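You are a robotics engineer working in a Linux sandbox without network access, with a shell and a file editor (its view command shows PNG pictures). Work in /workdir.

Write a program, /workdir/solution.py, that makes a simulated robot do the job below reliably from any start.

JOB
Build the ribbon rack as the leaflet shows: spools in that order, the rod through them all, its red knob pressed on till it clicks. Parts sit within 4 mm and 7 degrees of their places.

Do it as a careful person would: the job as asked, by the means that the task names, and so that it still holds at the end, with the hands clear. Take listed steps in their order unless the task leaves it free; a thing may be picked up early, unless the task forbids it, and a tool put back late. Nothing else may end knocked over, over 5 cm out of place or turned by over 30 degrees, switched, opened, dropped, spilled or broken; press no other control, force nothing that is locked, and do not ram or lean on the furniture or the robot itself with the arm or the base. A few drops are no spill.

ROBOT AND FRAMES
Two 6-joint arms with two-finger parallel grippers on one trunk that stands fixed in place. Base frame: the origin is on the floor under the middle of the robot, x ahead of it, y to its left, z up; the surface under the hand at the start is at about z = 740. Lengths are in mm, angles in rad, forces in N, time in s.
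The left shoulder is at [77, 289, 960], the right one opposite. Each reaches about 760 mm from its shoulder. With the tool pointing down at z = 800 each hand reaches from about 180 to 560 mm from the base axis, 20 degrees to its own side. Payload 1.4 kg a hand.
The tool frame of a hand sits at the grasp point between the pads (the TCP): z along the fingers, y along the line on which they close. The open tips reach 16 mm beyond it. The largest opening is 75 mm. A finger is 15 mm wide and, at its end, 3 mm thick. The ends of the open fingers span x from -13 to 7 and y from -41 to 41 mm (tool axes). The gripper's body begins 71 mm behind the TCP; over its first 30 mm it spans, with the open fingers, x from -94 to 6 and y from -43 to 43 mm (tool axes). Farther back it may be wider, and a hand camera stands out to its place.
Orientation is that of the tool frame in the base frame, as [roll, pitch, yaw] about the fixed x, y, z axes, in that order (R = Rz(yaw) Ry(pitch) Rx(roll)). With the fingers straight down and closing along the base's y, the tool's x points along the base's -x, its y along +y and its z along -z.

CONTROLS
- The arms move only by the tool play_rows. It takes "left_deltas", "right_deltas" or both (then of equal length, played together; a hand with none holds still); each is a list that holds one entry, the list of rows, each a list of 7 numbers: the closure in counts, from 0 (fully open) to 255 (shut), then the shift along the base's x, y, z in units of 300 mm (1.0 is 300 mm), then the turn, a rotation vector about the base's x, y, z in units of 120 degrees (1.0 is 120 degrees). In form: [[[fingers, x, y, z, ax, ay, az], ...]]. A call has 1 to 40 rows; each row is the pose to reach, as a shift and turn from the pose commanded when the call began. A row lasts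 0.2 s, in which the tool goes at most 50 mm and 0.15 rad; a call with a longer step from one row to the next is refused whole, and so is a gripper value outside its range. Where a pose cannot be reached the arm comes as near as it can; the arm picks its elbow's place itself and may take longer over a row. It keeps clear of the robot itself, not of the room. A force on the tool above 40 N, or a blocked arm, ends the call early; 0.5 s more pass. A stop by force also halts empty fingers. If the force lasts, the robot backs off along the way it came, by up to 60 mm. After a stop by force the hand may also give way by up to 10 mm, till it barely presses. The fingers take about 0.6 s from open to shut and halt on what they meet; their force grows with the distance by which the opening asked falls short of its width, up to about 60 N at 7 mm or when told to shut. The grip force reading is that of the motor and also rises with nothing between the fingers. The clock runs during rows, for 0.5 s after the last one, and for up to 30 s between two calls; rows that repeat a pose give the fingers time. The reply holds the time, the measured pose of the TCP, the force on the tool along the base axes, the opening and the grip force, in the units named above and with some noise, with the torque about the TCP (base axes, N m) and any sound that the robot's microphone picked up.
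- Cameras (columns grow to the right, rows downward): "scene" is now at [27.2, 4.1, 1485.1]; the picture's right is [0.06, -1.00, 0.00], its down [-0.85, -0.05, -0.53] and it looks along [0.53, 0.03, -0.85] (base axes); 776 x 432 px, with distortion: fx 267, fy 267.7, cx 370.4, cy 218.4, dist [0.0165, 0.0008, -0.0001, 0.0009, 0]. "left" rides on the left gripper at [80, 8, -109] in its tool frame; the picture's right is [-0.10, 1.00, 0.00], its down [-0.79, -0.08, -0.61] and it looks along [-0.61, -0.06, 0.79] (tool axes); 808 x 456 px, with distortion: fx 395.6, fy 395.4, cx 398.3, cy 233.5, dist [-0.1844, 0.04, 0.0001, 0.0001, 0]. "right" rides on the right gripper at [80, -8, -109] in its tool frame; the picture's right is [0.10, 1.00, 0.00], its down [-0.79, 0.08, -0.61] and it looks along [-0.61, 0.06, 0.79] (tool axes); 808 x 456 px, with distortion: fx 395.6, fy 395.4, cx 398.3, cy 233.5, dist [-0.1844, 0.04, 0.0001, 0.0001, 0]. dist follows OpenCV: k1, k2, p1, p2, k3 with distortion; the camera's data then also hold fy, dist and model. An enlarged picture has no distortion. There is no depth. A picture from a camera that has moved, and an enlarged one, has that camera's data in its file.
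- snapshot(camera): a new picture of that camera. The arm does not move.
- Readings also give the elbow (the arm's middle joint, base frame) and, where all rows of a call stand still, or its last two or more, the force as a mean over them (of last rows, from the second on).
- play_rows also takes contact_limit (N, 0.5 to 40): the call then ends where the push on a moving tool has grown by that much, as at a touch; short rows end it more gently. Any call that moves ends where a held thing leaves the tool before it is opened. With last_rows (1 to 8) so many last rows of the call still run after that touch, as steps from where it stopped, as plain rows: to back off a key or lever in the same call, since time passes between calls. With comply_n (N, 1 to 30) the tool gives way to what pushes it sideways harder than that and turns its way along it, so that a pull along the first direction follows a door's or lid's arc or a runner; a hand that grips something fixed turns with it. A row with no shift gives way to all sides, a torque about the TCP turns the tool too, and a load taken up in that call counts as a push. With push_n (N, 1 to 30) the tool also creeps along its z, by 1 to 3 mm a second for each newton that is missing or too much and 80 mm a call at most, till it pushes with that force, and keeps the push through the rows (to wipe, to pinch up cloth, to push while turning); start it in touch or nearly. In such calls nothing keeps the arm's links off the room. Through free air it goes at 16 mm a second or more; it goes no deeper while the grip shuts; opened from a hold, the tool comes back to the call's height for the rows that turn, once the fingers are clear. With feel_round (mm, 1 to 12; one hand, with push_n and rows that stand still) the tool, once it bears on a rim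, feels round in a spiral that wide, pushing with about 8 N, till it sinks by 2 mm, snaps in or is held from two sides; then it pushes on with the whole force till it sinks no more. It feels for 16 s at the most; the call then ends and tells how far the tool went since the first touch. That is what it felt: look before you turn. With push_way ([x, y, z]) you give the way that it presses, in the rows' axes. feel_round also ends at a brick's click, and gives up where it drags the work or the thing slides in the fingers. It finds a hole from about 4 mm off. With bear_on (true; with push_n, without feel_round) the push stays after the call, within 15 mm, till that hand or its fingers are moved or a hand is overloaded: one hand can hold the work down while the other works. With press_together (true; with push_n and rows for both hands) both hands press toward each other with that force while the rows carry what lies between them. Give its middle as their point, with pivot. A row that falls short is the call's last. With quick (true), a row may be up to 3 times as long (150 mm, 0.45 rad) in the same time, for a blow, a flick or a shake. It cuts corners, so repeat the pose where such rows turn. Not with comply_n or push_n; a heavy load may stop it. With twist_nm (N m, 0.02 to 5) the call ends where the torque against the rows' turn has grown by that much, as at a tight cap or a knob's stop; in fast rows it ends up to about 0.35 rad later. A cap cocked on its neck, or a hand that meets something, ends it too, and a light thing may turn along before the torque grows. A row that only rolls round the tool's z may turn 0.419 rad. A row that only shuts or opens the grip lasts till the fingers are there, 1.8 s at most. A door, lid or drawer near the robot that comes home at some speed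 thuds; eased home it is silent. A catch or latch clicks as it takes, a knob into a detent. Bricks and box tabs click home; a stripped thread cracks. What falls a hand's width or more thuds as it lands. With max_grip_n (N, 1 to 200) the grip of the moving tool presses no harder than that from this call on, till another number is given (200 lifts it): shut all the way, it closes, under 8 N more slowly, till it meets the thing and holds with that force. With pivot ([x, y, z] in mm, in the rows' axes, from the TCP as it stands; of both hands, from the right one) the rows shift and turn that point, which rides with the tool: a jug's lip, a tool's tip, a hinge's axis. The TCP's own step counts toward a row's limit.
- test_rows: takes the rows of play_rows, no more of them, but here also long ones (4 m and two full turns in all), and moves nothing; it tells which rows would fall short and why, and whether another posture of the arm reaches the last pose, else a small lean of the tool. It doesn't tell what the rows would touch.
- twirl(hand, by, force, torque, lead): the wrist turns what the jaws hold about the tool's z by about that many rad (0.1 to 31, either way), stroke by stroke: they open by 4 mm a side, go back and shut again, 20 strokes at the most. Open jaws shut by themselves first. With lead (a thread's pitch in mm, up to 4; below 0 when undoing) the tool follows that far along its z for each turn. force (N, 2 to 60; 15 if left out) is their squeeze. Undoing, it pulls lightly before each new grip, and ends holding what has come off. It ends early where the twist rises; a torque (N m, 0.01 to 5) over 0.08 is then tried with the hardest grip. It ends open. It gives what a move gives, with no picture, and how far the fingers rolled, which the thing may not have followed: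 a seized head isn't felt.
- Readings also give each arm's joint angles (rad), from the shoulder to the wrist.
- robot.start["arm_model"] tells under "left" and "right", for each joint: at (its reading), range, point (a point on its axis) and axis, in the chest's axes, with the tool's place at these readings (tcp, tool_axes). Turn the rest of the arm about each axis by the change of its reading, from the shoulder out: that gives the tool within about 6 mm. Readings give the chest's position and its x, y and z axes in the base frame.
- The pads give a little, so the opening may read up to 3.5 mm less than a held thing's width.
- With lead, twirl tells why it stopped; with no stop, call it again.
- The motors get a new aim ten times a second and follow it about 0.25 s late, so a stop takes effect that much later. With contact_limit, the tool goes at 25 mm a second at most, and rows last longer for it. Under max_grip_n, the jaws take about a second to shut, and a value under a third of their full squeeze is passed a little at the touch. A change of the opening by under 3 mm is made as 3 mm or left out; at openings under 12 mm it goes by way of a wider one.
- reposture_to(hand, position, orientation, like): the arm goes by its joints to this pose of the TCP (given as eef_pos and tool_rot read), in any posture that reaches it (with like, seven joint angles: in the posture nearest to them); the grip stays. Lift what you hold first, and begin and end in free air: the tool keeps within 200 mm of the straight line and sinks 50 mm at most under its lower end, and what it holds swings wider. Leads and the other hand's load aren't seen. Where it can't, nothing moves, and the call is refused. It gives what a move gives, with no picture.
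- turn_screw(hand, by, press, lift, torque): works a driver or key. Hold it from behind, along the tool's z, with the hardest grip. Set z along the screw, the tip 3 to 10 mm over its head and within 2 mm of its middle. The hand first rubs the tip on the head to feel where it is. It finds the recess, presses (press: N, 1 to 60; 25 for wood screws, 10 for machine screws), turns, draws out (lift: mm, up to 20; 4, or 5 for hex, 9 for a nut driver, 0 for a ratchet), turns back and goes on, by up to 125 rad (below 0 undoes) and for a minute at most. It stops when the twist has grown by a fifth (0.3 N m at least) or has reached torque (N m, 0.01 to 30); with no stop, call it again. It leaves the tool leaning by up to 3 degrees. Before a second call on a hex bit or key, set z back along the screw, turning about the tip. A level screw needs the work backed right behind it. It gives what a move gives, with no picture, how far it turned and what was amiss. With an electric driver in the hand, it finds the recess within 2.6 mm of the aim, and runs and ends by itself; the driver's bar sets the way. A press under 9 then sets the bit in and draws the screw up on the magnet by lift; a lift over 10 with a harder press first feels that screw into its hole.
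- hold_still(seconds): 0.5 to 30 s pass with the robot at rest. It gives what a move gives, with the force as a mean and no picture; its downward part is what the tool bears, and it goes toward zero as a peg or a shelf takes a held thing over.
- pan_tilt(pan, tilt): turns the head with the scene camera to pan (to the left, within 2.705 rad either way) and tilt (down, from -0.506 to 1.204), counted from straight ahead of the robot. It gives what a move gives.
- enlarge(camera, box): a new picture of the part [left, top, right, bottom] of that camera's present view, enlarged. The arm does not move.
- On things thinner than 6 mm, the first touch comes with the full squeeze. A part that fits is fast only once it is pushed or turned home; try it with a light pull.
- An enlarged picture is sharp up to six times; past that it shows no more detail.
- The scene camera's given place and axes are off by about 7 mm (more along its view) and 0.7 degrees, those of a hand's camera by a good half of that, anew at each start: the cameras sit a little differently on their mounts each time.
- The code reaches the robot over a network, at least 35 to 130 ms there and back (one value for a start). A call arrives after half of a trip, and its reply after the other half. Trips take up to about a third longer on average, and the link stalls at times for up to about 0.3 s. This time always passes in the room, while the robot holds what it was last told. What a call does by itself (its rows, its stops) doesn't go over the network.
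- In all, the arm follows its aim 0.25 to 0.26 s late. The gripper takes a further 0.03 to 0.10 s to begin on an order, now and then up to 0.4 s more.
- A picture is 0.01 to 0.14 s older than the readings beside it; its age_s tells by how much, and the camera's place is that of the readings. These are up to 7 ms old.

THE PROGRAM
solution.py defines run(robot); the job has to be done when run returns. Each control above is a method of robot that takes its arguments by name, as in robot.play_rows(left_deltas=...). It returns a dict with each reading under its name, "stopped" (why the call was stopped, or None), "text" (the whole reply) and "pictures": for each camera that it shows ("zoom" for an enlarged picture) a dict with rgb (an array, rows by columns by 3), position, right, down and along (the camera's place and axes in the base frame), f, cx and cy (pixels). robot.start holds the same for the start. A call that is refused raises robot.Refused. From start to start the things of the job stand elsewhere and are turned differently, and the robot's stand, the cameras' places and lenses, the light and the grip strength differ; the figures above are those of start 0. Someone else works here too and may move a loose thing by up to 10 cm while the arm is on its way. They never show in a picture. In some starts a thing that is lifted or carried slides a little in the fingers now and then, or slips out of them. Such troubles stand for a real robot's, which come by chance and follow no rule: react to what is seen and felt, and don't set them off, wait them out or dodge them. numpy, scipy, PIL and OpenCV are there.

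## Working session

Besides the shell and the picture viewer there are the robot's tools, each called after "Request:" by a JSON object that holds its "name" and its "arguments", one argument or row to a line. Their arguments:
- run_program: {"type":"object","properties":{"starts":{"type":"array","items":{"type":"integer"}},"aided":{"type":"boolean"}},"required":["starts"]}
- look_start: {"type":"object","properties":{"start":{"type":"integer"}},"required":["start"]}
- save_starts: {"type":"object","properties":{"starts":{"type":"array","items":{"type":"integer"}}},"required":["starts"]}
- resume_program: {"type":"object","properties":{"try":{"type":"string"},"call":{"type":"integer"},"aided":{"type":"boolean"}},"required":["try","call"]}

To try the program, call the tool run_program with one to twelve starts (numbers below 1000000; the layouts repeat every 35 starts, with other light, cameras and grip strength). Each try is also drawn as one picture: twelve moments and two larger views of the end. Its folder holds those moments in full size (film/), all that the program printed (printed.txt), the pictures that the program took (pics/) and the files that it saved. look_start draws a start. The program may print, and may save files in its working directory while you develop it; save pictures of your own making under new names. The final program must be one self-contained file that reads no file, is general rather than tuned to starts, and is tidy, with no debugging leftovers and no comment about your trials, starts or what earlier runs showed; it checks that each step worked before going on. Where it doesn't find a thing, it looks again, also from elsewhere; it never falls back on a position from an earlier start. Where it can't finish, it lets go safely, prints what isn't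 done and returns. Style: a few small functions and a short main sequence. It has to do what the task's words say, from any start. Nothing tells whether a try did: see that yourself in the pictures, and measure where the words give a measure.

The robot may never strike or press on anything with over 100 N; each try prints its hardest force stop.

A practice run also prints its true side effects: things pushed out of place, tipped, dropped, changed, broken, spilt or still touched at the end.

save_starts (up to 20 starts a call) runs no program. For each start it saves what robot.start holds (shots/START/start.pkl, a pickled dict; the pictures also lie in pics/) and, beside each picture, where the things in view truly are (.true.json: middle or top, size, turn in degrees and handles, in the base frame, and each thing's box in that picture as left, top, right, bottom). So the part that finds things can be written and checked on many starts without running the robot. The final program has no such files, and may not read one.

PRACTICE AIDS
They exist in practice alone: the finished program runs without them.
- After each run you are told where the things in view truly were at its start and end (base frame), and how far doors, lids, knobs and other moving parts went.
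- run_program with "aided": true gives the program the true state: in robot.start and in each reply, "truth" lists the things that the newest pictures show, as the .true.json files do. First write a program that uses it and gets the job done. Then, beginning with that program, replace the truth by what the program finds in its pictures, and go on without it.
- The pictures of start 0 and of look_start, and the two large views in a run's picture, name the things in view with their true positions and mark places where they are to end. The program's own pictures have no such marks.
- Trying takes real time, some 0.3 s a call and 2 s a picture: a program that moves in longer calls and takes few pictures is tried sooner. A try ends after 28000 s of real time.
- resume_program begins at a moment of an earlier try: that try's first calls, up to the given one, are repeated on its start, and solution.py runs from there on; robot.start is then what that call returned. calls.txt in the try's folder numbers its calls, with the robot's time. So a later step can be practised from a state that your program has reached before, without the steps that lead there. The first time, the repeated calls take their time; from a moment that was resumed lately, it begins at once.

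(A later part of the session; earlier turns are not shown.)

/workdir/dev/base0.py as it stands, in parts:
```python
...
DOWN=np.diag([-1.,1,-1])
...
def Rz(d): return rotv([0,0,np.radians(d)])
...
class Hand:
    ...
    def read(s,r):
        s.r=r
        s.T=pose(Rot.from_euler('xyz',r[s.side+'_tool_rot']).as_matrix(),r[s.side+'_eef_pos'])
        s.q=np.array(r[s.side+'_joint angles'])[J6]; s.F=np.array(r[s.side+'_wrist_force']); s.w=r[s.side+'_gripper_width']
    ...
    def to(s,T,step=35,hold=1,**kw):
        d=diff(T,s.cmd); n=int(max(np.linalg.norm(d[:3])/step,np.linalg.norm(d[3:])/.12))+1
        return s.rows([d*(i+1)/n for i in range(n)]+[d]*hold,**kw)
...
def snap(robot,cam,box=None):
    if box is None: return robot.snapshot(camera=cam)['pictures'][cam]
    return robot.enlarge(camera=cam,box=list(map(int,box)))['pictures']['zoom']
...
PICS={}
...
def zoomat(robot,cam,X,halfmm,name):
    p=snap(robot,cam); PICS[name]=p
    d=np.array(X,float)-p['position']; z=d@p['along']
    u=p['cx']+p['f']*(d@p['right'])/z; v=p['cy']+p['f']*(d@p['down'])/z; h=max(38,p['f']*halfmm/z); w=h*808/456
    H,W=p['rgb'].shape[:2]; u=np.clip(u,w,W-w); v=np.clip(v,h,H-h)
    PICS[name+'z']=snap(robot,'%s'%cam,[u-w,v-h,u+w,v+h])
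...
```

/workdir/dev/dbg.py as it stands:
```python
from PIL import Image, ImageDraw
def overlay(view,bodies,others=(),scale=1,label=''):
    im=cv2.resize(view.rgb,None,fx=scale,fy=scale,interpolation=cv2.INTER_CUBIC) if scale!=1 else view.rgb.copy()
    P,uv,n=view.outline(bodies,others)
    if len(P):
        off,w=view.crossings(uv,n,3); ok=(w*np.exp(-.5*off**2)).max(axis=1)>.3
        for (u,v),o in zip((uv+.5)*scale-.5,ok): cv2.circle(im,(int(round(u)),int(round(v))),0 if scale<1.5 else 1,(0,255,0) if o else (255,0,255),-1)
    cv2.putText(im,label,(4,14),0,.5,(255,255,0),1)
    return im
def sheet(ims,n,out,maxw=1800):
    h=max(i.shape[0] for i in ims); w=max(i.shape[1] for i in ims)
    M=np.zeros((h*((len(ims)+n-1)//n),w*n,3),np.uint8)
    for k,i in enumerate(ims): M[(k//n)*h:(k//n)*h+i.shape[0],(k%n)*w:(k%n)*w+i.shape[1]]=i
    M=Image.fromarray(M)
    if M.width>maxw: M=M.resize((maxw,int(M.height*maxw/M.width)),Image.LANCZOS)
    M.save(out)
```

View /tmp/a.png

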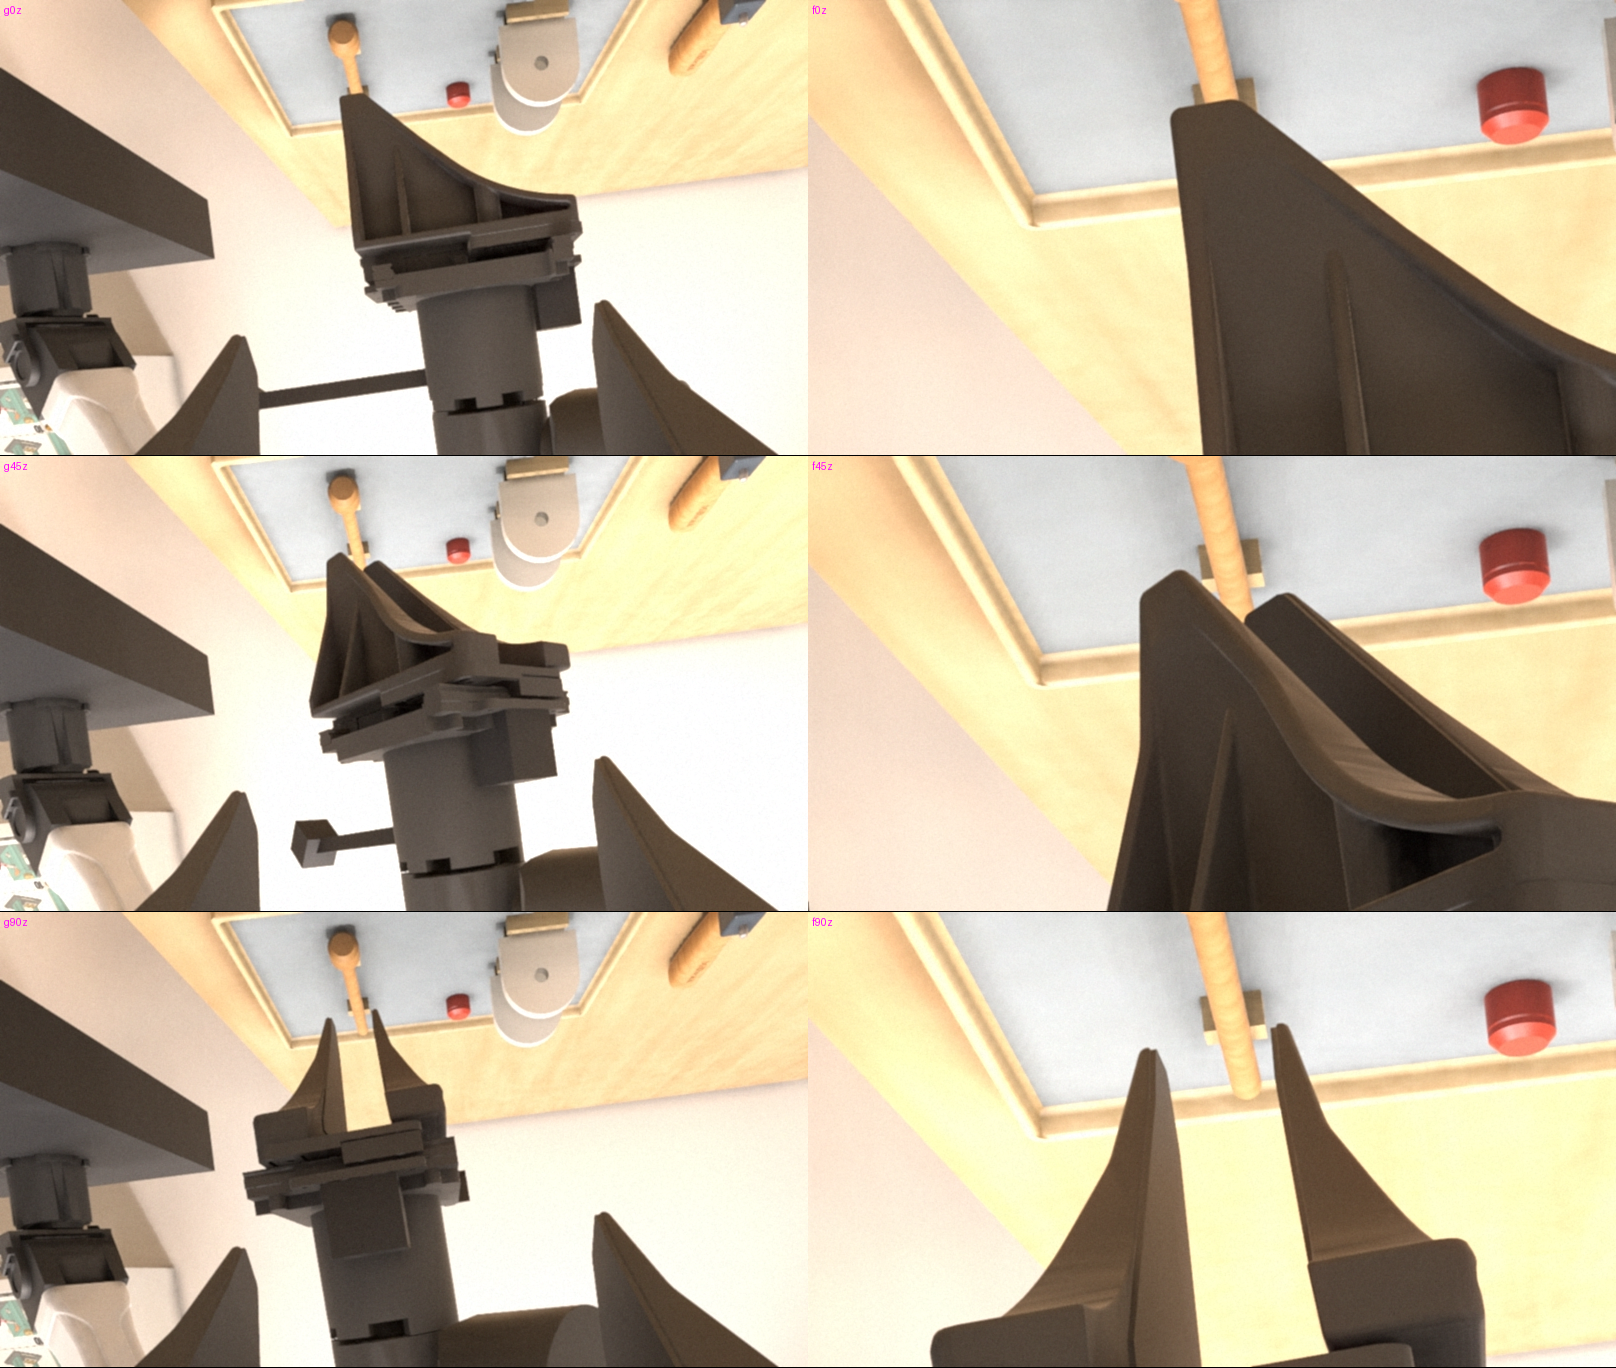

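```bash
mkdir -p /workdir/src && cd /workdir/src && cat > a_geometry.py <<'E'
"""Builds the ribbon rack: the ends into the base, the spools in the leaflet's order, the rod, the knob.

Each part is known as an edge model. A look lays that model on a picture, which corrects both the
part's pose and the error of the arm that carries the camera. Lengths are in mm. Poses are 4 x 4
matrices; a motion is a shift followed by a rotation vector; a spread is in mm and degrees.
The rack's own frame has x from the rod's head to the knob, and the label on the side of -y.
"""
import cv2
import numpy as np
from scipy.spatial import ConvexHull
from scipy.spatial.transform import Rotation

inv, norm = np.linalg.inv, np.linalg.norm
X, Y, Z = np.eye(3)

TABLE, TRAY, RIM = 740., 746., 758.       # heights of the table, a tray's floor and its rim
CLEAR = 895.                              # height at which a hand and its load pass over everything
AXIS = 46.                                # height of the rod's axis in the rack
SLOT, PITCH = 59., 28.25                  # half the distance of the ends; distance of the spools
ROD, HEAD = 142., 16.                     # lengths of the rod's shaft and head
PAD = np.array([-1.5, 0, 9])              # the middle of the pads in the tool frame


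class Trouble(Exception):
    """A step went wrong and may be tried again."""


# ---------------------------------------------------------------- poses

def twist(motion):
    motion = np.asarray(motion, float)
    T = np.tile(np.eye(4), motion.shape[:-1] + (1, 1))
    T[..., :3, :3], T[..., :3, 3] = Rotation.from_rotvec(motion[..., 3:]).as_matrix(), motion[..., :3]
    return T


def shift(x=0., y=0., z=0.):
    return twist([x, y, z, 0, 0, 0])


def turn(axis, degrees):
    return twist(np.multiply.outer(np.radians(degrees), np.r_[0, 0, 0, axis]))


def gap(goal, T):
    """The motion, along the parent's axes and about T's origin, that takes T to the goal."""
    R = goal[..., :3, :3] @ np.swapaxes(T[..., :3, :3], -1, -2)
    return np.concatenate([goal[..., :3, 3] - T[..., :3, 3], Rotation.from_matrix(R).as_rotvec()], axis=-1)


def nudge(T, motion):
    """The inverse of gap."""
    return twist(motion + np.r_[T[:3, 3], 0, 0, 0]) @ shift(*-T[:3, 3]) @ T


def adjoint(T):
    """Carries small motions from the frame T to its parent."""
    R = T[:3, :3]
    return np.block([[R, np.cross(T[:3, 3], R.T).T], [0 * R, R]])


def apply(T, points):
    return np.asarray(points, float) @ np.swapaxes(T[..., :3, :3], -1, -2) + T[..., :3, 3]


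def unit(v):
    return v / np.maximum(norm(v, axis=-1, keepdims=True), 1e-9)


def angle(a, b):
    return np.degrees(np.arccos(np.clip(unit(a) @ unit(b), -1, 1)))


def heading(v):
    return np.degrees(np.arctan2(v[1], v[0]))


def grip(point, yaw, tilt):
    """The tool's pose with the pads at a point: fingers down, leaning toward the camera's side by tilt."""
    return shift(*point) @ turn(Z, yaw) @ turn(Y, 180 - tilt) @ shift(*-PAD)


def camera_pose(picture):
    T = shift(*picture['position'])
    T[:3, :3] = Rotation.from_matrix(np.transpose([picture[k] for k in ('right', 'down', 'along')])).as_matrix()
    return T


E
cat > b_shapes.py <<'E'
# ---------------------------------------------------------------- the shapes of the parts

def box(xs, ys, zs):
    return np.array([(x, y, z) for x in xs for y in ys for z in zs], float)


class Shape:
    """Edges that show in pictures, and convex solids that hide them. Round parts lie along x."""
    SPACING = 1.5

    def __init__(self):
        self.points = self.ways = self.corners = np.zeros((0, 3))
        self.tubes, self.solids = [], []

    def steps(self, length, least=1):
        n = max(least, round(length / self.SPACING))
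        return (np.arange(n) + .5) / n

    def add(self, points, ways):
        self.points, self.ways = np.vstack([self.points, points]), np.vstack([self.ways, ways])

    def line(self, *corners):
        corners = np.array(corners, float)
        for a, b in zip(corners, corners[1:]):
            t = self.steps(norm(b - a))
            self.add(a + np.outer(t, b - a), np.outer(t * 0 + 1, unit(b - a)))

    def ring(self, x, r, arc=2 * np.pi):
        a = arc * self.steps(arc * r, 12)
        self.add(np.c_[0 * a + x, r * np.cos(a), r * np.sin(a)], np.c_[0 * a, -np.sin(a), np.cos(a)])

    def tube(self, x0, x1, r):
        self.tubes.append((x0 + (x1 - x0) * self.steps(abs(x1 - x0), 2), r))

    def solid(self, corners):
        self.corners = np.vstack([self.corners, corners])
        self.solids.append(np.unique(ConvexHull(corners).equations.round(4), axis=0))

    def turned(self, *profile):
        a = np.linspace(0, 2 * np.pi, 20, endpoint=False)
        self.solid(np.vstack([np.c_[0 * a + x, r * np.cos(a), r * np.sin(a)] for x, r in profile]))

    def edges(self, eye):
        """Points and directions of all edges, with the outlines of tubes as seen from the eye."""
        points, ways = [self.points], [self.ways]
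        for x, r in self.tubes:
            for side in (1, -1):
                a = np.arctan2(eye[2], eye[1]) + side * np.arccos(r / max(r, norm(eye[1:])))
                points.append(np.c_[x, 0 * x + r * np.cos(a), 0 * x + r * np.sin(a)])
                ways.append(np.tile(X, (len(x), 1)))
        return np.vstack(points), np.vstack(ways)

    def hides(self, points, eye, grow):
        hidden = np.zeros(len(points), bool)
        for planes in self.solids:
            a = points @ planes[:, :3].T + planes[:, 3] - grow
            b = planes[:, :3] @ eye + planes[:, 3] - grow
            t = a / np.where(abs(a - b) < 1e-9, 1e-9, a - b)
            enter = np.where(a > 0, np.where(b > 0, 2, t), 0).max(axis=1)
            hidden |= enter < np.where((b > 0) & (a <= 0), t, 1).min(axis=1)
        return hidden

    def distance(self, points):
        return np.min([(points @ planes[:, :3].T + planes[:, 3]).max(axis=-1) for planes in self.solids], axis=0)


def base_shape():
    s = Shape()
    s.solid(box((-85, 85), (-44, 44), (0, 16)))
    for z in (0, 16):
        s.line((-85, -44, z), (85, -44, z), (85, 44, z), (-85, 44, z), (-85, -44, z))
    for a in (1, -1):
        rail = [(a * 28.75, 16), (a * 28.75, 29.6), (a * 23.7, 29.6), (a * 8.1, 18.65)]
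        s.solid([(x, y, z) for x in (-53.6, 53.6) for y, z in rail + [(a * 8.1, 16)]])
        for y, z in rail:
            s.line((-53.6, y, z), (53.6, y, z))
        for x in (53.9, 64.2):
            s.line((a * x, -44, 16), (a * x, 44, 16))
        for b in (1, -1):
            s.line((a * 85, b * 44, 0), (a * 85, b * 44, 16))
            s.line((a * 54.8, b * 44, 16), (a * 54.8, b * 21.1, 16), (a * 63.3, b * 21.1, 16), (a * 63.3, b * 44, 16))
            s.line(*[(b * 53.6, y, z) for y, z in rail])
    for x in (-PITCH, 0, PITCH):
        s.solid(np.vstack([box((x - 1.55, x + 1.55), (-22, 22), (16, 34)), box((x,), (-19, 19), (36,))]))
        s.line((x, -19, 36), (x, 19, 36))
        for a in (1, -1):
            s.line(*[(x + a * 1.55, y, z) for y, z in ((-22, 28.6), (-22, 34), (22, 34), (22, 28.6))])
            s.line((x - 1.55, a * 22, 34), (x + 1.55, a * 22, 34))
    return s


def end_shape():
    s = Shape()
    arch = [(28 * np.cos(a), 28 * np.sin(a)) for a in np.linspace(0, np.pi, 15)]
    s.solid([(x, y, z) for x in (-4, 4) for y, z in arch + [(28, -30), (-28, -30)]])
    s.solid(box((-4, 4), (-20, 20), (-42, -30)))
    s.tube(-4, 4, 28)
    foot = [(28, 0), (28, -30), (20, -30), (20, -42), (-20, -42), (-20, -30), (-28, -30), (-28, 0)]
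    for a in (1, -1):
        s.ring(a * 4, 28, np.pi)
        s.ring(a * 4, 5.35)
        s.line(*[(a * 4, y, z) for y, z in foot])
        for y, z in ((28, -30), (20, -42)):
            s.line((-4, a * y, z), (4, a * y, z))
    return s


def spool_shape():
    s = Shape()
    s.turned((-10.35, 25.2), (10.35, 25.2))
    s.tube(-10.35, 10.35, 25.2)
    for a in (1, -1):
        s.turned((a * 10.35, 27), (a * 12, 27))
        for x, r in ((12, 27), (10.35, 27), (10.35, 25.2), (12, 18.4), (12, 11.25), (12, 7.5)):
            s.ring(a * x, r)
    return s


def rod_shape():
    """The origin is at the tip."""
    s = Shape()
    shaft, head = [(0, 3), (-2, 5)], [(-ROD, 9), (-ROD - 2, 11), (-ROD - HEAD + 2, 11), (-ROD - HEAD, 9)]
    s.turned(*shaft, (-ROD, 5))
    s.turned(*head)
    s.tube(-2, -ROD, 5)
    s.tube(-ROD - 2, -ROD - HEAD + 2, 11)
    for x, r in shaft + head:
        s.ring(x, r)
    return s


def knob_shape():
    """The origin is at the mouth of the bore."""
    s = Shape()
    s.turned((0, 10.1), (.9, 11), (14, 11), (17, 7.9))
    s.tube(.9, 14, 11)
    for x, r in ((0, 5.23), (.9, 11), (11.35, 11), (14, 11), (17, 7.9)):
        s.ring(x, r)
    return s


def gripper_shape(opening):
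    s = Shape()
    s.solid(box((-95, 7), (-58, 58), (-60, -100)))
    s.solid(box((-75, -12), (-32, 32), (-100, -250)))
    for a in (1, -1):
        def finger(*points):
            return [(x, a * (opening / 2 + y), z) for x, y, z in points]
        waist = [(5.5, 0, -11.6), (5.5, 7.6, -11.6), (-31, 0, -11.6), (-31, 5, -11.6)]
        s.solid(finger((5.1, 0, 16), (5.1, 3.2, 16), (-7.8, 0, 14.3), (-7.8, 3.2, 14.3), *waist))
        s.solid(finger(*waist, *box((6, -75), (0, 30), (-60,)), *box((-95,), (0, 30), (-47, -60))))
        s.line(*finger((5.09, 3.18, 14.47), (5.47, 7.55, -11.57), (5.63, 19.85, -41.3)))
        s.line(*finger((5.09, 0, 15.97), (5.09, 3.18, 15.97)))
        s.line(*finger((5.09, 0, 15.47), (-7.8, 0, 14.26), (-44.1, 1.72, -27.5)))
    return s


E
cat > c_pictures.py <<'E'
# ---------------------------------------------------------------- laying shapes on pictures

class View:
    """An undistorted picture, the pose of its camera, and the shapes that may hide something in it."""
    CELL, TURNS = 3, 12

    def __init__(self, picture, T, blockers=(), faint=.008):
        self.rgb, self.T, self.blockers = picture['rgb'], T, blockers
        self.f, self.centre = picture['f'], np.array([picture['cx'], picture['cy']])
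        self.size = np.array(self.rgb.shape[1::-1])
        log = cv2.GaussianBlur(np.log(self.rgb.astype(np.float32) + 25), (0, 0), .9)
        log = 2 * log - log.mean(axis=2, keepdims=True)
        self.gx, self.gy = (cv2.Sobel(log, cv2.CV_32F, dx, 1 - dx) / 8 for dx in (1, 0))
        self.faint = max(faint, 3 * np.median(norm(self.gx, axis=2)))
        self.maps = np.array([self.edge_map(k * np.pi / self.TURNS) for k in range(self.TURNS)])

    def edge_map(self, a):
        """A coarse map of the edges whose normal has the direction a."""
        c = self.clarity(self.gx, self.gy, np.float32(np.cos(a)), np.float32(np.sin(a))) ** 2
        c = cv2.dilate(c / (c + np.float32(self.faint ** 2)), np.ones((3, 3)))
        return cv2.GaussianBlur(cv2.resize(c, tuple(self.size // self.CELL), interpolation=cv2.INTER_AREA), (0, 0), .7)

    @staticmethod
    def clarity(gx, gy, nx, ny):
        across, along = (np.sqrt(np.einsum('...i,...i', g, g)) for g in (gx * nx + gy * ny, gy * nx - gx * ny))
        return np.maximum(across - 1.5 * along, 0)

    def project(self, points):
        P = apply(inv(self.T), points)
        return self.f * P[..., :2] / np.maximum(P[..., 2:], 1) + self.centre

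    def cast(self, pixel, height):
        """The point at this height that the pixel shows."""
        ray = self.T[:3, :3] @ np.r_[(pixel - self.centre) / self.f, 1]
        return self.T[:3, 3] + ray * (height - self.T[2, 3]) / ray[2]

    def colours(self, points):
        u, v = np.moveaxis(np.clip(self.project(points).round().astype(int), 0, self.size - 1), -1, 0)
        return self.rgb[v, u]

    def outline(self, shape, T):
        """The shape's visible edge points, their pixels, and the edges' normals in the picture."""
        eye = self.T[:3, 3]
        points, ways = shape.edges(apply(inv(T), eye))
        points, ways = apply(T, points), ways @ T[:3, :3].T
        uv = self.project(points)
        seen = ((uv > 4) & (uv < self.size - 5)).all(axis=1) & (norm(np.cross(ways, unit(points - eye)), axis=1) > .15)
        for other, pose, grow in [(shape, T, -.12), *self.blockers]:
            if other.solids:
                seen[seen] = ~other.hides(apply(inv(pose), points[seen]), apply(inv(pose), eye), grow)
        way = unit(self.project(points + .1 * ways) - uv)
        return points[seen], uv[seen], np.c_[-way[:, 1], way[:, 0]][seen]

    def crossings(self, uv, normals, reach):
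        """The offsets of the picture's edges that cross each normal within reach, and their weights."""
        steps = np.arange(-reach, reach + 1.)
        at = (uv[:, None] + steps[:, None] * normals[:, None]).astype(np.float32)
        gx, gy = (cv2.remap(g, at[..., 0], at[..., 1], cv2.INTER_LINEAR) for g in (self.gx, self.gy))
        c = self.clarity(gx, gy, normals[:, None, :1], normals[:, None, 1:])
        a, b, d = c[:, :-2], c[:, 1:-1], c[:, 2:]
        peak = (b > a) & (b >= d)
        offsets = steps[1:-1] + np.where(peak, (d - a) / np.maximum(2 * (2 * b - a - d), 1e-9), 0)
        return offsets, peak * b * b / (b * b + self.faint ** 2)

    def slopes(self, points, normals, T):
        """How many pixels the points go along their normals for a small motion of the pose T."""
        P = apply(inv(self.T), points)
        g = (self.f / P[:, 2:] * np.c_[normals, -(normals * P[:, :2]).sum(axis=1) / P[:, 2]]) @ self.T[:3, :3].T
        return np.c_[g, np.cross(points - T[:3, 3], g)]

    def shifts(self, shape, T, reach, count):
        """The pixel shifts within reach (mm) at which the outline matches best, each after its score."""
        points, uv, normals = self.outline(shape, T)
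        if len(points) < 12:
            return []
        n = int(reach * self.f / apply(inv(self.T), points.mean(axis=0))[2] / self.CELL) + 1
        maps = np.pad(self.maps, ((0, 0), (n, n + 1), (n, n + 1)))
        kinds = np.round(np.arctan2(normals[:, 1], normals[:, 0]) / np.pi * self.TURNS).astype(int) % self.TURNS
        some = np.linspace(0, len(uv) - 1, min(len(uv), 250)).astype(int)
        total = sum(maps[k, v:v + 2 * n + 1, u:u + 2 * n + 1] for k, (u, v) in zip(kinds[some], uv[some].astype(int) // self.CELL))
        v, u = np.nonzero(total == cv2.dilate(total, np.ones((5, 5))))
        return [(total[v[i], u[i]] / len(some), (np.array([u[i], v[i]]) - n) * self.CELL)
                for i in np.argsort(-total[v, u])[:count]]

    def fit(self, shape, expected, doubt, T):
        """Slides the shape from T onto the edges; gives the share that match, the pose and its covariance."""
        prior = inv(doubt)
        for blur in (4, 3, 2, 1.4, 1, 1):
            points, uv, normals = self.outline(shape, T)
            if len(points) < 12:
                return 0., T, doubt
            J, (offsets, weights) = self.slopes(points, normals, T), self.crossings(uv, normals, int(3 * blur) + 2)
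            step = np.zeros(6)
            for _ in range(5):
                w = weights * np.exp(-.5 * ((offsets - (J @ step)[:, None]) / blur) ** 2)
                total = w.sum(axis=1)
                trust = total / (total + .3) / (4 + blur ** 2)
                H = J.T @ (trust[:, None] * J) + prior
                step = np.linalg.solve(H, J.T @ (trust * (w * offsets).sum(axis=1) / (total + 1e-9)) - prior @ gap(T, expected))
            T = nudge(T, step)
        return w.max(axis=1).mean(), T, inv(H)

    def match(self, shape, poses, doubt, reach, tries=4):
        """The best fit near any of the poses, as fit gives it."""
        starts = [(score, pixels, T) for T in poses for score, pixels in self.shifts(shape, T, reach, 3)]
        best = 0., poses[0], doubt
        for _, pixels, T in sorted(starts, key=lambda s: -s[0])[:tries]:
            J = self.slopes(np.tile(apply(T, shape.points.mean(axis=0)), (2, 1)), np.eye(2), T)[:, :3]
            start = shift(*doubt[:3, :3] @ J.T @ np.linalg.solve(J @ doubt[:3, :3] @ J.T, pixels)) @ T
            best = max(best, self.fit(shape, T, doubt, start), key=lambda found: found[0])
        return best


def covariance(spread):
    return np.diag(np.r_[spread[:3], np.radians(spread[3:])] ** 2)


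E
cd /workdir && cat > dev/e7.py <<'E'
def run(robot):
    L,Rr=Hand(robot,'left'),Hand(robot,'right')
    L.to(pose(Rz(20)@DOWN,[250,490,990])); Rr.to(pose(Rz(-20)@DOWN,[250,-490,990]))
    robot.pan_tilt(pan=0.,tilt=1.0)
    p=snap(robot,'scene'); PICS['raw']=p
    def px(X):
        d=np.array(X,float)-p['position']; z=d@p['along']
        return np.array([p['cx']+p['f']*(d@p['right'])/z,p['cy']+p['f']*(d@p['down'])/z]),z
    uv=np.array([px([x,y,740])[0] for x in (200,720) for y in (-500,600)])
    PICS['all']=snap(robot,'scene',np.clip([*uv.min(0),*uv.max(0)],0,[776,432,776,432]))
    T=robot.snapshot(camera='scene')['truth']; PICS['truth']=T
    for i,t in enumerate(T):
        if any(k in t['name'] for k in('base','red ribbon','teal','end','wooden')):
            c,z=px(t['centre']); h=max(36,p['f']*(110 if 'base' in t['name'] else 85)/z); w=h*1.78
            PICS['t%d'%i]=snap(robot,'scene',[c[0]-w,c[1]-h,c[0]+w,c[1]+h])
    tr=[t for t in T if 'tray' in t['name']]; c=np.mean([t['centre'] for t in tr],0)+[340,0,90]
    c,z=px(c); h=p['f']*170/z; w=h*1.78
    PICS['leaf']=snap(robot,'scene',np.clip([c[0]-w,c[1]-h,c[0]+w,c[1]+h],0,[776,432,776,432]))
    pickle.dump(PICS,open('pics.pkl','wb'))
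E
cat dev/kin.py dev/base0.py dev/e7.py > solution.py
```

```text
(no output)
```

Request:
{"name": "run_program", "arguments": {
  "starts": [2,12,19,20,30,33,11,24],
  "aided": true
}}

```text
start 2: the program ran to its end; ended at 5 s after 14 calls; force stops 0; side effects: none; picture: runs/012_start2/film.png
truly, at the start (base frame, mm): ribbon rack base middle [554.0, -60.0, 759.0], turned -158.0 degrees; red ribbon spool middle [568.0, 232.0, 773.0], turned 4.0 degrees; yellow ribbon spool middle [432.0, 323.0, 773.0], turned 4.0 degrees; teal ribbon spool middle [561.0, 332.0, 773.0], turned 4.0 degrees; purple ribbon spool middle [438.0, 223.0, 773.0], turned 4.0 degrees; white rack end middle [598.0, -234.0, 781.0], turned -95.0 degrees; white rack end middle [593.0, -294.0, 781.0], turned -95.0 degrees; wooden ribbon rod middle [454.0, -276.0, 760.0], turned -92.0 degrees; red end knob middle [538.0, -349.0, 754.0], turned -95.0 degrees; ribbon spool tray middle [500.0, 277.0, 749.0], turned -86.0 degrees; ribbon rod tray middle [524.0, -282.0, 748.0], turned -95.0 degrees
truly, at the end (base frame, mm): ribbon rack base middle [554.0, -60.0, 759.0], turned -158.0 degrees; red ribbon spool middle [568.0, 232.0, 773.0], turned 4.0 degrees; yellow ribbon spool middle [432.0, 323.0, 773.0], turned 4.0 degrees; teal ribbon spool middle [561.0, 332.0, 773.0], turned 4.0 degrees; purple ribbon spool middle [438.0, 223.0, 773.0], turned 4.0 degrees; white rack end middle [598.0, -234.0, 781.0], turned -95.0 degrees; white rack end middle [593.0, -294.0, 781.0], turned -95.0 degrees; wooden ribbon rod middle [454.0, -276.0, 760.0], turned -92.0 degrees; red end knob middle [538.0, -349.0, 754.0], turned -95.0 degrees; ribbon spool tray middle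 [500.0, 277.0, 749.0], turned -86.0 degrees; ribbon rod tray middle [524.0, -282.0, 748.0], turned -95.0 degrees

start 12: the program ran to its end; ended at 6 s after 14 calls; force stops 0; side effects: none; picture: runs/012_start12/film.png
truly, at the start (base frame, mm): ribbon rack base middle [514.0, -51.0, 759.0], turned 52.0 degrees; red ribbon spool middle [572.0, 188.0, 773.0], turned 5.0 degrees; yellow ribbon spool middle [434.0, 276.0, 773.0], turned 5.0 degrees; teal ribbon spool middle [563.0, 287.0, 773.0], turned 5.0 degrees; purple ribbon spool middle [443.0, 176.0, 773.0], turned 5.0 degrees; white rack end middle [595.0, -287.0, 781.0], turned -104.0 degrees; white rack end middle [580.0, -346.0, 781.0], turned -104.0 degrees; wooden ribbon rod middle [445.0, -307.0, 760.0], turned -101.0 degrees; red end knob middle [517.0, -392.0, 754.0], turned -104.0 degrees; ribbon rod tray middle [513.0, -324.0, 748.0], turned -104.0 degrees; ribbon spool tray middle [503.0, 232.0, 749.0], turned -85.0 degrees
truly, at the end (base frame, mm): ribbon rack base middle [514.0, -51.0, 759.0], turned 52.0 degrees; red ribbon spool middle [572.0, 188.0, 773.0], turned 5.0 degrees; yellow ribbon spool middle [434.0, 276.0, 773.0], turned 5.0 degrees; teal ribbon spool middle [563.0, 287.0, 773.0], turned 5.0 degrees; purple ribbon spool middle [443.0, 176.0, 773.0], turned 5.0 degrees; white rack end middle [595.0, -287.0, 781.0], turned -104.0 degrees; white rack end middle [580.0, -346.0, 781.0], turned -104.0 degrees; wooden ribbon rod middle [445.0, -307.0, 760.0], turned -101.0 degrees; red end knob middle [517.0, -392.0, 754.0], turned -104.0 degrees; ribbon rod tray middle [513.0, -324.0, 748.0], turned -104.0 degrees; ribbon spool tray middle [503.0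, 232.0, 749.0], turned -85.0 degrees

start 19: the program ran to its end; ended at 9 s after 14 calls; force stops 0; side effects: none; picture: runs/012_start19/film.png
truly, at the start (base frame, mm): ribbon rack base middle [450.0, -70.0, 759.0], turned -147.0 degrees; red ribbon spool middle [436.0, 148.0, 773.0], turned -4.0 degrees; yellow ribbon spool middle [313.0, 256.0, 773.0], turned -4.0 degrees; teal ribbon spool middle [443.0, 247.0, 773.0], turned -4.0 degrees; purple ribbon spool middle [306.0, 156.0, 773.0], turned -4.0 degrees; white rack end middle [416.0, -243.0, 781.0], turned -92.0 degrees; white rack end middle [414.0, -303.0, 781.0], turned -92.0 degrees; wooden ribbon rod middle [274.0, -293.0, 760.0], turned -89.0 degrees; red end knob middle [362.0, -361.0, 754.0], turned -92.0 degrees; ribbon spool tray middle [375.0, 202.0, 749.0], turned -94.0 degrees; ribbon rod tray middle [344.0, -296.0, 748.0], turned -92.0 degrees; iron type holder middle [590.0, 190.0, 750.0], turned -90.0 degrees; roller handle middle [590.0, -311.0, 765.0], turned -90.0 degrees
truly, at the end (base frame, mm): ribbon rack base middle [450.0, -70.0, 759.0], turned -147.0 degrees; red ribbon spool middle [436.0, 148.0, 773.0], turned -4.0 degrees; yellow ribbon spool middle [313.0, 256.0, 773.0], turned -4.0 degrees; teal ribbon spool middle [443.0, 247.0, 773.0], turned -4.0 degrees; purple ribbon spool middle [306.0, 156.0, 773.0], turned -4.0 degrees; white rack end middle [416.0, -243.0, 781.0], turned -92.0 degrees; white rack end middle [414.0, -303.0, 781.0], turned -92.0 degrees; wooden ribbon rod middle [274.0, -293.0, 760.0], turned -89.0 degrees; red end knob middle [362.0, -361.0, 754.0], turned -92.0 degrees; ribbon rod tray middle [344.0, -296.0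, 748.0], turned -92.0 degrees; ribbon spool tray middle [375.0, 202.0, 749.0], turned -94.0 degrees; roller handle middle [590.0, -311.0, 765.0], turned -90.0 degrees

start 20: the program ran to its end; ended at 6 s after 14 calls; force stops 0; side effects: none; picture: runs/012_start20/film.png
truly, at the start (base frame, mm): ribbon rack base middle [464.0, 132.0, 759.0], turned -37.0 degrees; red ribbon spool middle [529.0, 376.0, 773.0], turned -3.0 degrees; yellow ribbon spool middle [404.0, 482.0, 773.0], turned -3.0 degrees; teal ribbon spool middle [534.0, 476.0, 773.0], turned -3.0 degrees; purple ribbon spool middle [399.0, 383.0, 773.0], turned -3.0 degrees; white rack end middle [523.0, -112.0, 781.0], turned -85.0 degrees; white rack end middle [529.0, -171.0, 781.0], turned -85.0 degrees; wooden ribbon rod middle [389.0, -179.0, 760.0], turned -82.0 degrees; red end knob middle [484.0, -236.0, 754.0], turned -85.0 degrees; ribbon spool tray middle [466.0, 429.0, 749.0], turned -93.0 degrees; ribbon rod tray middle [458.0, -173.0, 748.0], turned -85.0 degrees
truly, at the end (base frame, mm): ribbon rack base middle [464.0, 132.0, 759.0], turned -37.0 degrees; red ribbon spool middle [529.0, 376.0, 773.0], turned -3.0 degrees; yellow ribbon spool middle [404.0, 482.0, 773.0], turned -3.0 degrees; teal ribbon spool middle [534.0, 476.0, 773.0], turned -3.0 degrees; purple ribbon spool middle [399.0, 383.0, 773.0], turned -3.0 degrees; white rack end middle [523.0, -112.0, 781.0], turned -85.0 degrees; white rack end middle [529.0, -171.0, 781.0], turned -85.0 degrees; wooden ribbon rod middle [389.0, -179.0, 760.0], turned -82.0 degrees; red end knob middle [484.0, -236.0, 754.0], turned -85.0 degrees; ribbon spool tray middle [466.0, 429.0, 749.0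], turned -93.0 degrees; ribbon rod tray middle [458.0, -173.0, 748.0], turned -85.0 degrees

start 30: the program ran to its end; ended at 6 s after 14 calls; force stops 0; side effects: none; picture: runs/012_start30/film.png
truly, at the start (base frame, mm): ribbon rack base middle [549.0, 121.0, 759.0], turned 162.0 degrees; red ribbon spool middle [577.0, 375.0, 773.0], turned -3.0 degrees; yellow ribbon spool middle [451.0, 480.0, 773.0], turned -3.0 degrees; teal ribbon spool middle [581.0, 475.0, 773.0], turned -3.0 degrees; purple ribbon spool middle [447.0, 381.0, 773.0], turned -3.0 degrees; white rack end middle [599.0, -120.0, 781.0], turned -82.0 degrees; white rack end middle [607.0, -180.0, 781.0], turned -82.0 degrees; wooden ribbon rod middle [467.0, -193.0, 760.0], turned -79.0 degrees; red end knob middle [565.0, -246.0, 754.0], turned -82.0 degrees; ribbon rod tray middle [537.0, -184.0, 748.0], turned -82.0 degrees; ribbon spool tray middle [514.0, 428.0, 749.0], turned -93.0 degrees
truly, at the end (base frame, mm): ribbon rack base middle [549.0, 121.0, 759.0], turned 162.0 degrees; red ribbon spool middle [577.0, 375.0, 773.0], turned -3.0 degrees; yellow ribbon spool middle [451.0, 480.0, 773.0], turned -3.0 degrees; teal ribbon spool middle [581.0, 475.0, 773.0], turned -3.0 degrees; purple ribbon spool middle [447.0, 381.0, 773.0], turned -3.0 degrees; white rack end middle [599.0, -120.0, 781.0], turned -82.0 degrees; white rack end middle [607.0, -180.0, 781.0], turned -82.0 degrees; wooden ribbon rod middle [467.0, -193.0, 760.0], turned -79.0 degrees; red end knob middle [565.0, -246.0, 754.0], turned -82.0 degrees; ribbon spool tray middle [514.0, 428.0, 749.0], turned -93.0 degrees

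start 33: the program ran to its end; ended at 6 s after 14 calls; force stops 0; side effects: none; picture: runs/012_start33/film.png
truly, at the start (base frame, mm): ribbon rack base middle [423.0, 183.0, 759.0], turned -166.0 degrees; red ribbon spool middle [494.0, 387.0, 773.0], turned 0.0 degrees; yellow ribbon spool middle [363.0, 486.0, 773.0], turned 0.0 degrees; teal ribbon spool middle [493.0, 487.0, 773.0], turned 0.0 degrees; purple ribbon spool middle [364.0, 386.0, 773.0], turned 0.0 degrees; white rack end middle [517.0, -116.0, 781.0], turned -98.0 degrees; white rack end middle [508.0, -175.0, 781.0], turned -98.0 degrees; wooden ribbon rod middle [370.0, -151.0, 760.0], turned -95.0 degrees; red end knob middle [450.0, -228.0, 754.0], turned -98.0 degrees; ribbon spool tray middle [428.0, 436.0, 749.0], turned -90.0 degrees; ribbon rod tray middle [440.0, -161.0, 748.0], turned -98.0 degrees; iron type holder middle [640.0, 390.0, 750.0], turned -90.0 degrees
truly, at the end (base frame, mm): ribbon rack base middle [423.0, 183.0, 759.0], turned -166.0 degrees; red ribbon spool middle [494.0, 387.0, 773.0], turned 0.0 degrees; yellow ribbon spool middle [363.0, 486.0, 773.0], turned 0.0 degrees; teal ribbon spool middle [493.0, 487.0, 773.0], turned 0.0 degrees; purple ribbon spool middle [364.0, 386.0, 773.0], turned 0.0 degrees; white rack end middle [517.0, -116.0, 781.0], turned -98.0 degrees; white rack end middle [508.0, -175.0, 781.0], turned -98.0 degrees; wooden ribbon rod middle [370.0, -151.0, 760.0], turned -95.0 degrees; red end knob middle [450.0, -228.0, 754.0], turned -98.0 degrees; ribbon spool tray middle [428.0, 436.0, 749.0], turned -90.0 degrees; ribbon rod tray middle [440.0, -161.0, 748.0], turned -98.0 degrees

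start 11: the program ran to its end; ended at 7 s after 14 calls; force stops 0; side effects: none; picture: runs/012_start11/film.png
truly, at the start (base frame, mm): ribbon rack base middle [466.0, 34.0, 759.0], turned -165.0 degrees; red ribbon spool middle [505.0, 249.0, 773.0], turned -1.0 degrees; yellow ribbon spool middle [377.0, 351.0, 773.0], turned -1.0 degrees; teal ribbon spool middle [507.0, 349.0, 773.0], turned -1.0 degrees; purple ribbon spool middle [375.0, 251.0, 773.0], turned -1.0 degrees; white rack end middle [521.0, -189.0, 781.0], turned -81.0 degrees; white rack end middle [530.0, -248.0, 781.0], turned -81.0 degrees; wooden ribbon rod middle [391.0, -265.0, 760.0], turned -78.0 degrees; red end knob middle [491.0, -315.0, 754.0], turned -81.0 degrees; ribbon spool tray middle [441.0, 300.0, 749.0], turned -91.0 degrees; ribbon rod tray middle [461.0, -254.0, 748.0], turned -81.0 degrees
truly, at the end (base frame, mm): ribbon rack base middle [466.0, 34.0, 759.0], turned -165.0 degrees; red ribbon spool middle [505.0, 249.0, 773.0], turned -1.0 degrees; yellow ribbon spool middle [377.0, 351.0, 773.0], turned -1.0 degrees; teal ribbon spool middle [507.0, 349.0, 773.0], turned -1.0 degrees; purple ribbon spool middle [375.0, 251.0, 773.0], turned -1.0 degrees; white rack end middle [521.0, -189.0, 781.0], turned -81.0 degrees; white rack end middle [530.0, -248.0, 781.0], turned -81.0 degrees; wooden ribbon rod middle [391.0, -265.0, 760.0], turned -78.0 degrees; red end knob middle [491.0, -315.0, 754.0], turned -81.0 degrees; ribbon spool tray middle [441.0, 300.0, 749.0], turned -91.0 degrees; ribbon rod tray middle [461.0, -254.0, 748.0], turned -81.0 degrees

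start 24: the program ran to its end; ended at 8 s after 14 calls; force stops 0; side effects: none; picture: runs/012_start24/film.png
truly, at the start (base frame, mm): ribbon rack base middle [374.0, 8.0, 759.0], turned 153.0 degrees; red ribbon spool middle [424.0, 243.0, 773.0], turned -8.0 degrees; yellow ribbon spool middle [310.0, 361.0, 773.0], turned -8.0 degrees; teal ribbon spool middle [438.0, 342.0, 773.0], turned -8.0 degrees; purple ribbon spool middle [295.0, 262.0, 773.0], turned -8.0 degrees; white rack end middle [436.0, -213.0, 781.0], turned -99.0 degrees; white rack end middle [427.0, -272.0, 781.0], turned -99.0 degrees; wooden ribbon rod middle [289.0, -245.0, 760.0], turned -96.0 degrees; red end knob middle [368.0, -323.0, 754.0], turned -99.0 degrees; ribbon rod tray middle [358.0, -256.0, 748.0], turned -99.0 degrees; ribbon spool tray middle [367.0, 302.0, 749.0], turned -98.0 degrees; roller handle middle [590.0, -211.0, 765.0], turned -90.0 degrees; iron type holder middle [590.0, 290.0, 750.0], turned -90.0 degrees
truly, at the end (base frame, mm): ribbon rack base middle [374.0, 8.0, 759.0], turned 153.0 degrees; red ribbon spool middle [424.0, 243.0, 773.0], turned -8.0 degrees; yellow ribbon spool middle [310.0, 361.0, 773.0], turned -8.0 degrees; teal ribbon spool middle [438.0, 342.0, 773.0], turned -8.0 degrees; purple ribbon spool middle [295.0, 262.0, 773.0], turned -8.0 degrees; white rack end middle [436.0, -213.0, 781.0], turned -99.0 degrees; white rack end middle [427.0, -272.0, 781.0], turned -99.0 degrees; wooden ribbon rod middle [289.0, -245.0, 760.0], turned -96.0 degrees; red end knob middle [368.0, -323.0, 754.0], turned -99.0 degrees; ribbon spool tray middle [367.0, 302.0, 749.0], turned -98.0 degrees; ribbon rod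 tray middle [358.0, -256.0, 748.0], turned -99.0 degrees
```

```bash
cd /workdir && cat > /tmp/v.py <<'E'
import pickle,numpy as np,cv2
exec(open('/workdir/dev/dbg.py').read())
ims=[];lf=[]
for s in (2,12,19,20,30,33,11,24):
    P=pickle.load(open(f'runs/012_start{s}/pics.pkl','rb')); ims.append(P['all']['rgb']); lf.append(P['leaf']['rgb'])
    print(s,P['all']['f'],P['all']['cx'],P['all']['cy'],P['raw']['f'],P['raw']['dist'],P['raw'].get('model'))
sheet(ims+[lf[3]],3,'/tmp/a.png',2000)
E
python3 /tmp/v.py
```

```text
2 512.9 424.3 173.6 369.2 [ 0.0165  0.0008 -0.0001  0.0009  0.    ] radial
12 512.6 423.1 171.8 265.6 [ 0.0165  0.0008 -0.0001  0.0009  0.    ] radial
19 513.4 424.5 174.3 270.0 [ 0.0165  0.0008 -0.0001  0.0009  0.    ] radial
20 512.4 424.0 173.1 273.4 [ 0.0165  0.0008 -0.0001  0.0009  0.    ] radial
30 513.4 424.1 171.9 266.7 [ 0.0165  0.0008 -0.0001  0.0009  0.    ] radial
33 512.7 424.5 171.7 304.3 [ 0.0165  0.0008 -0.0001  0.0009  0.    ] radial
11 513.6 423.6 172.3 319.9 [ 0.0165  0.0008 -0.0001  0.0009  0.    ] radial
24 513.9 424.2 173.1 342.4 [ 0.0165  0.0008 -0.0001  0.0009  0.    ] radial
```

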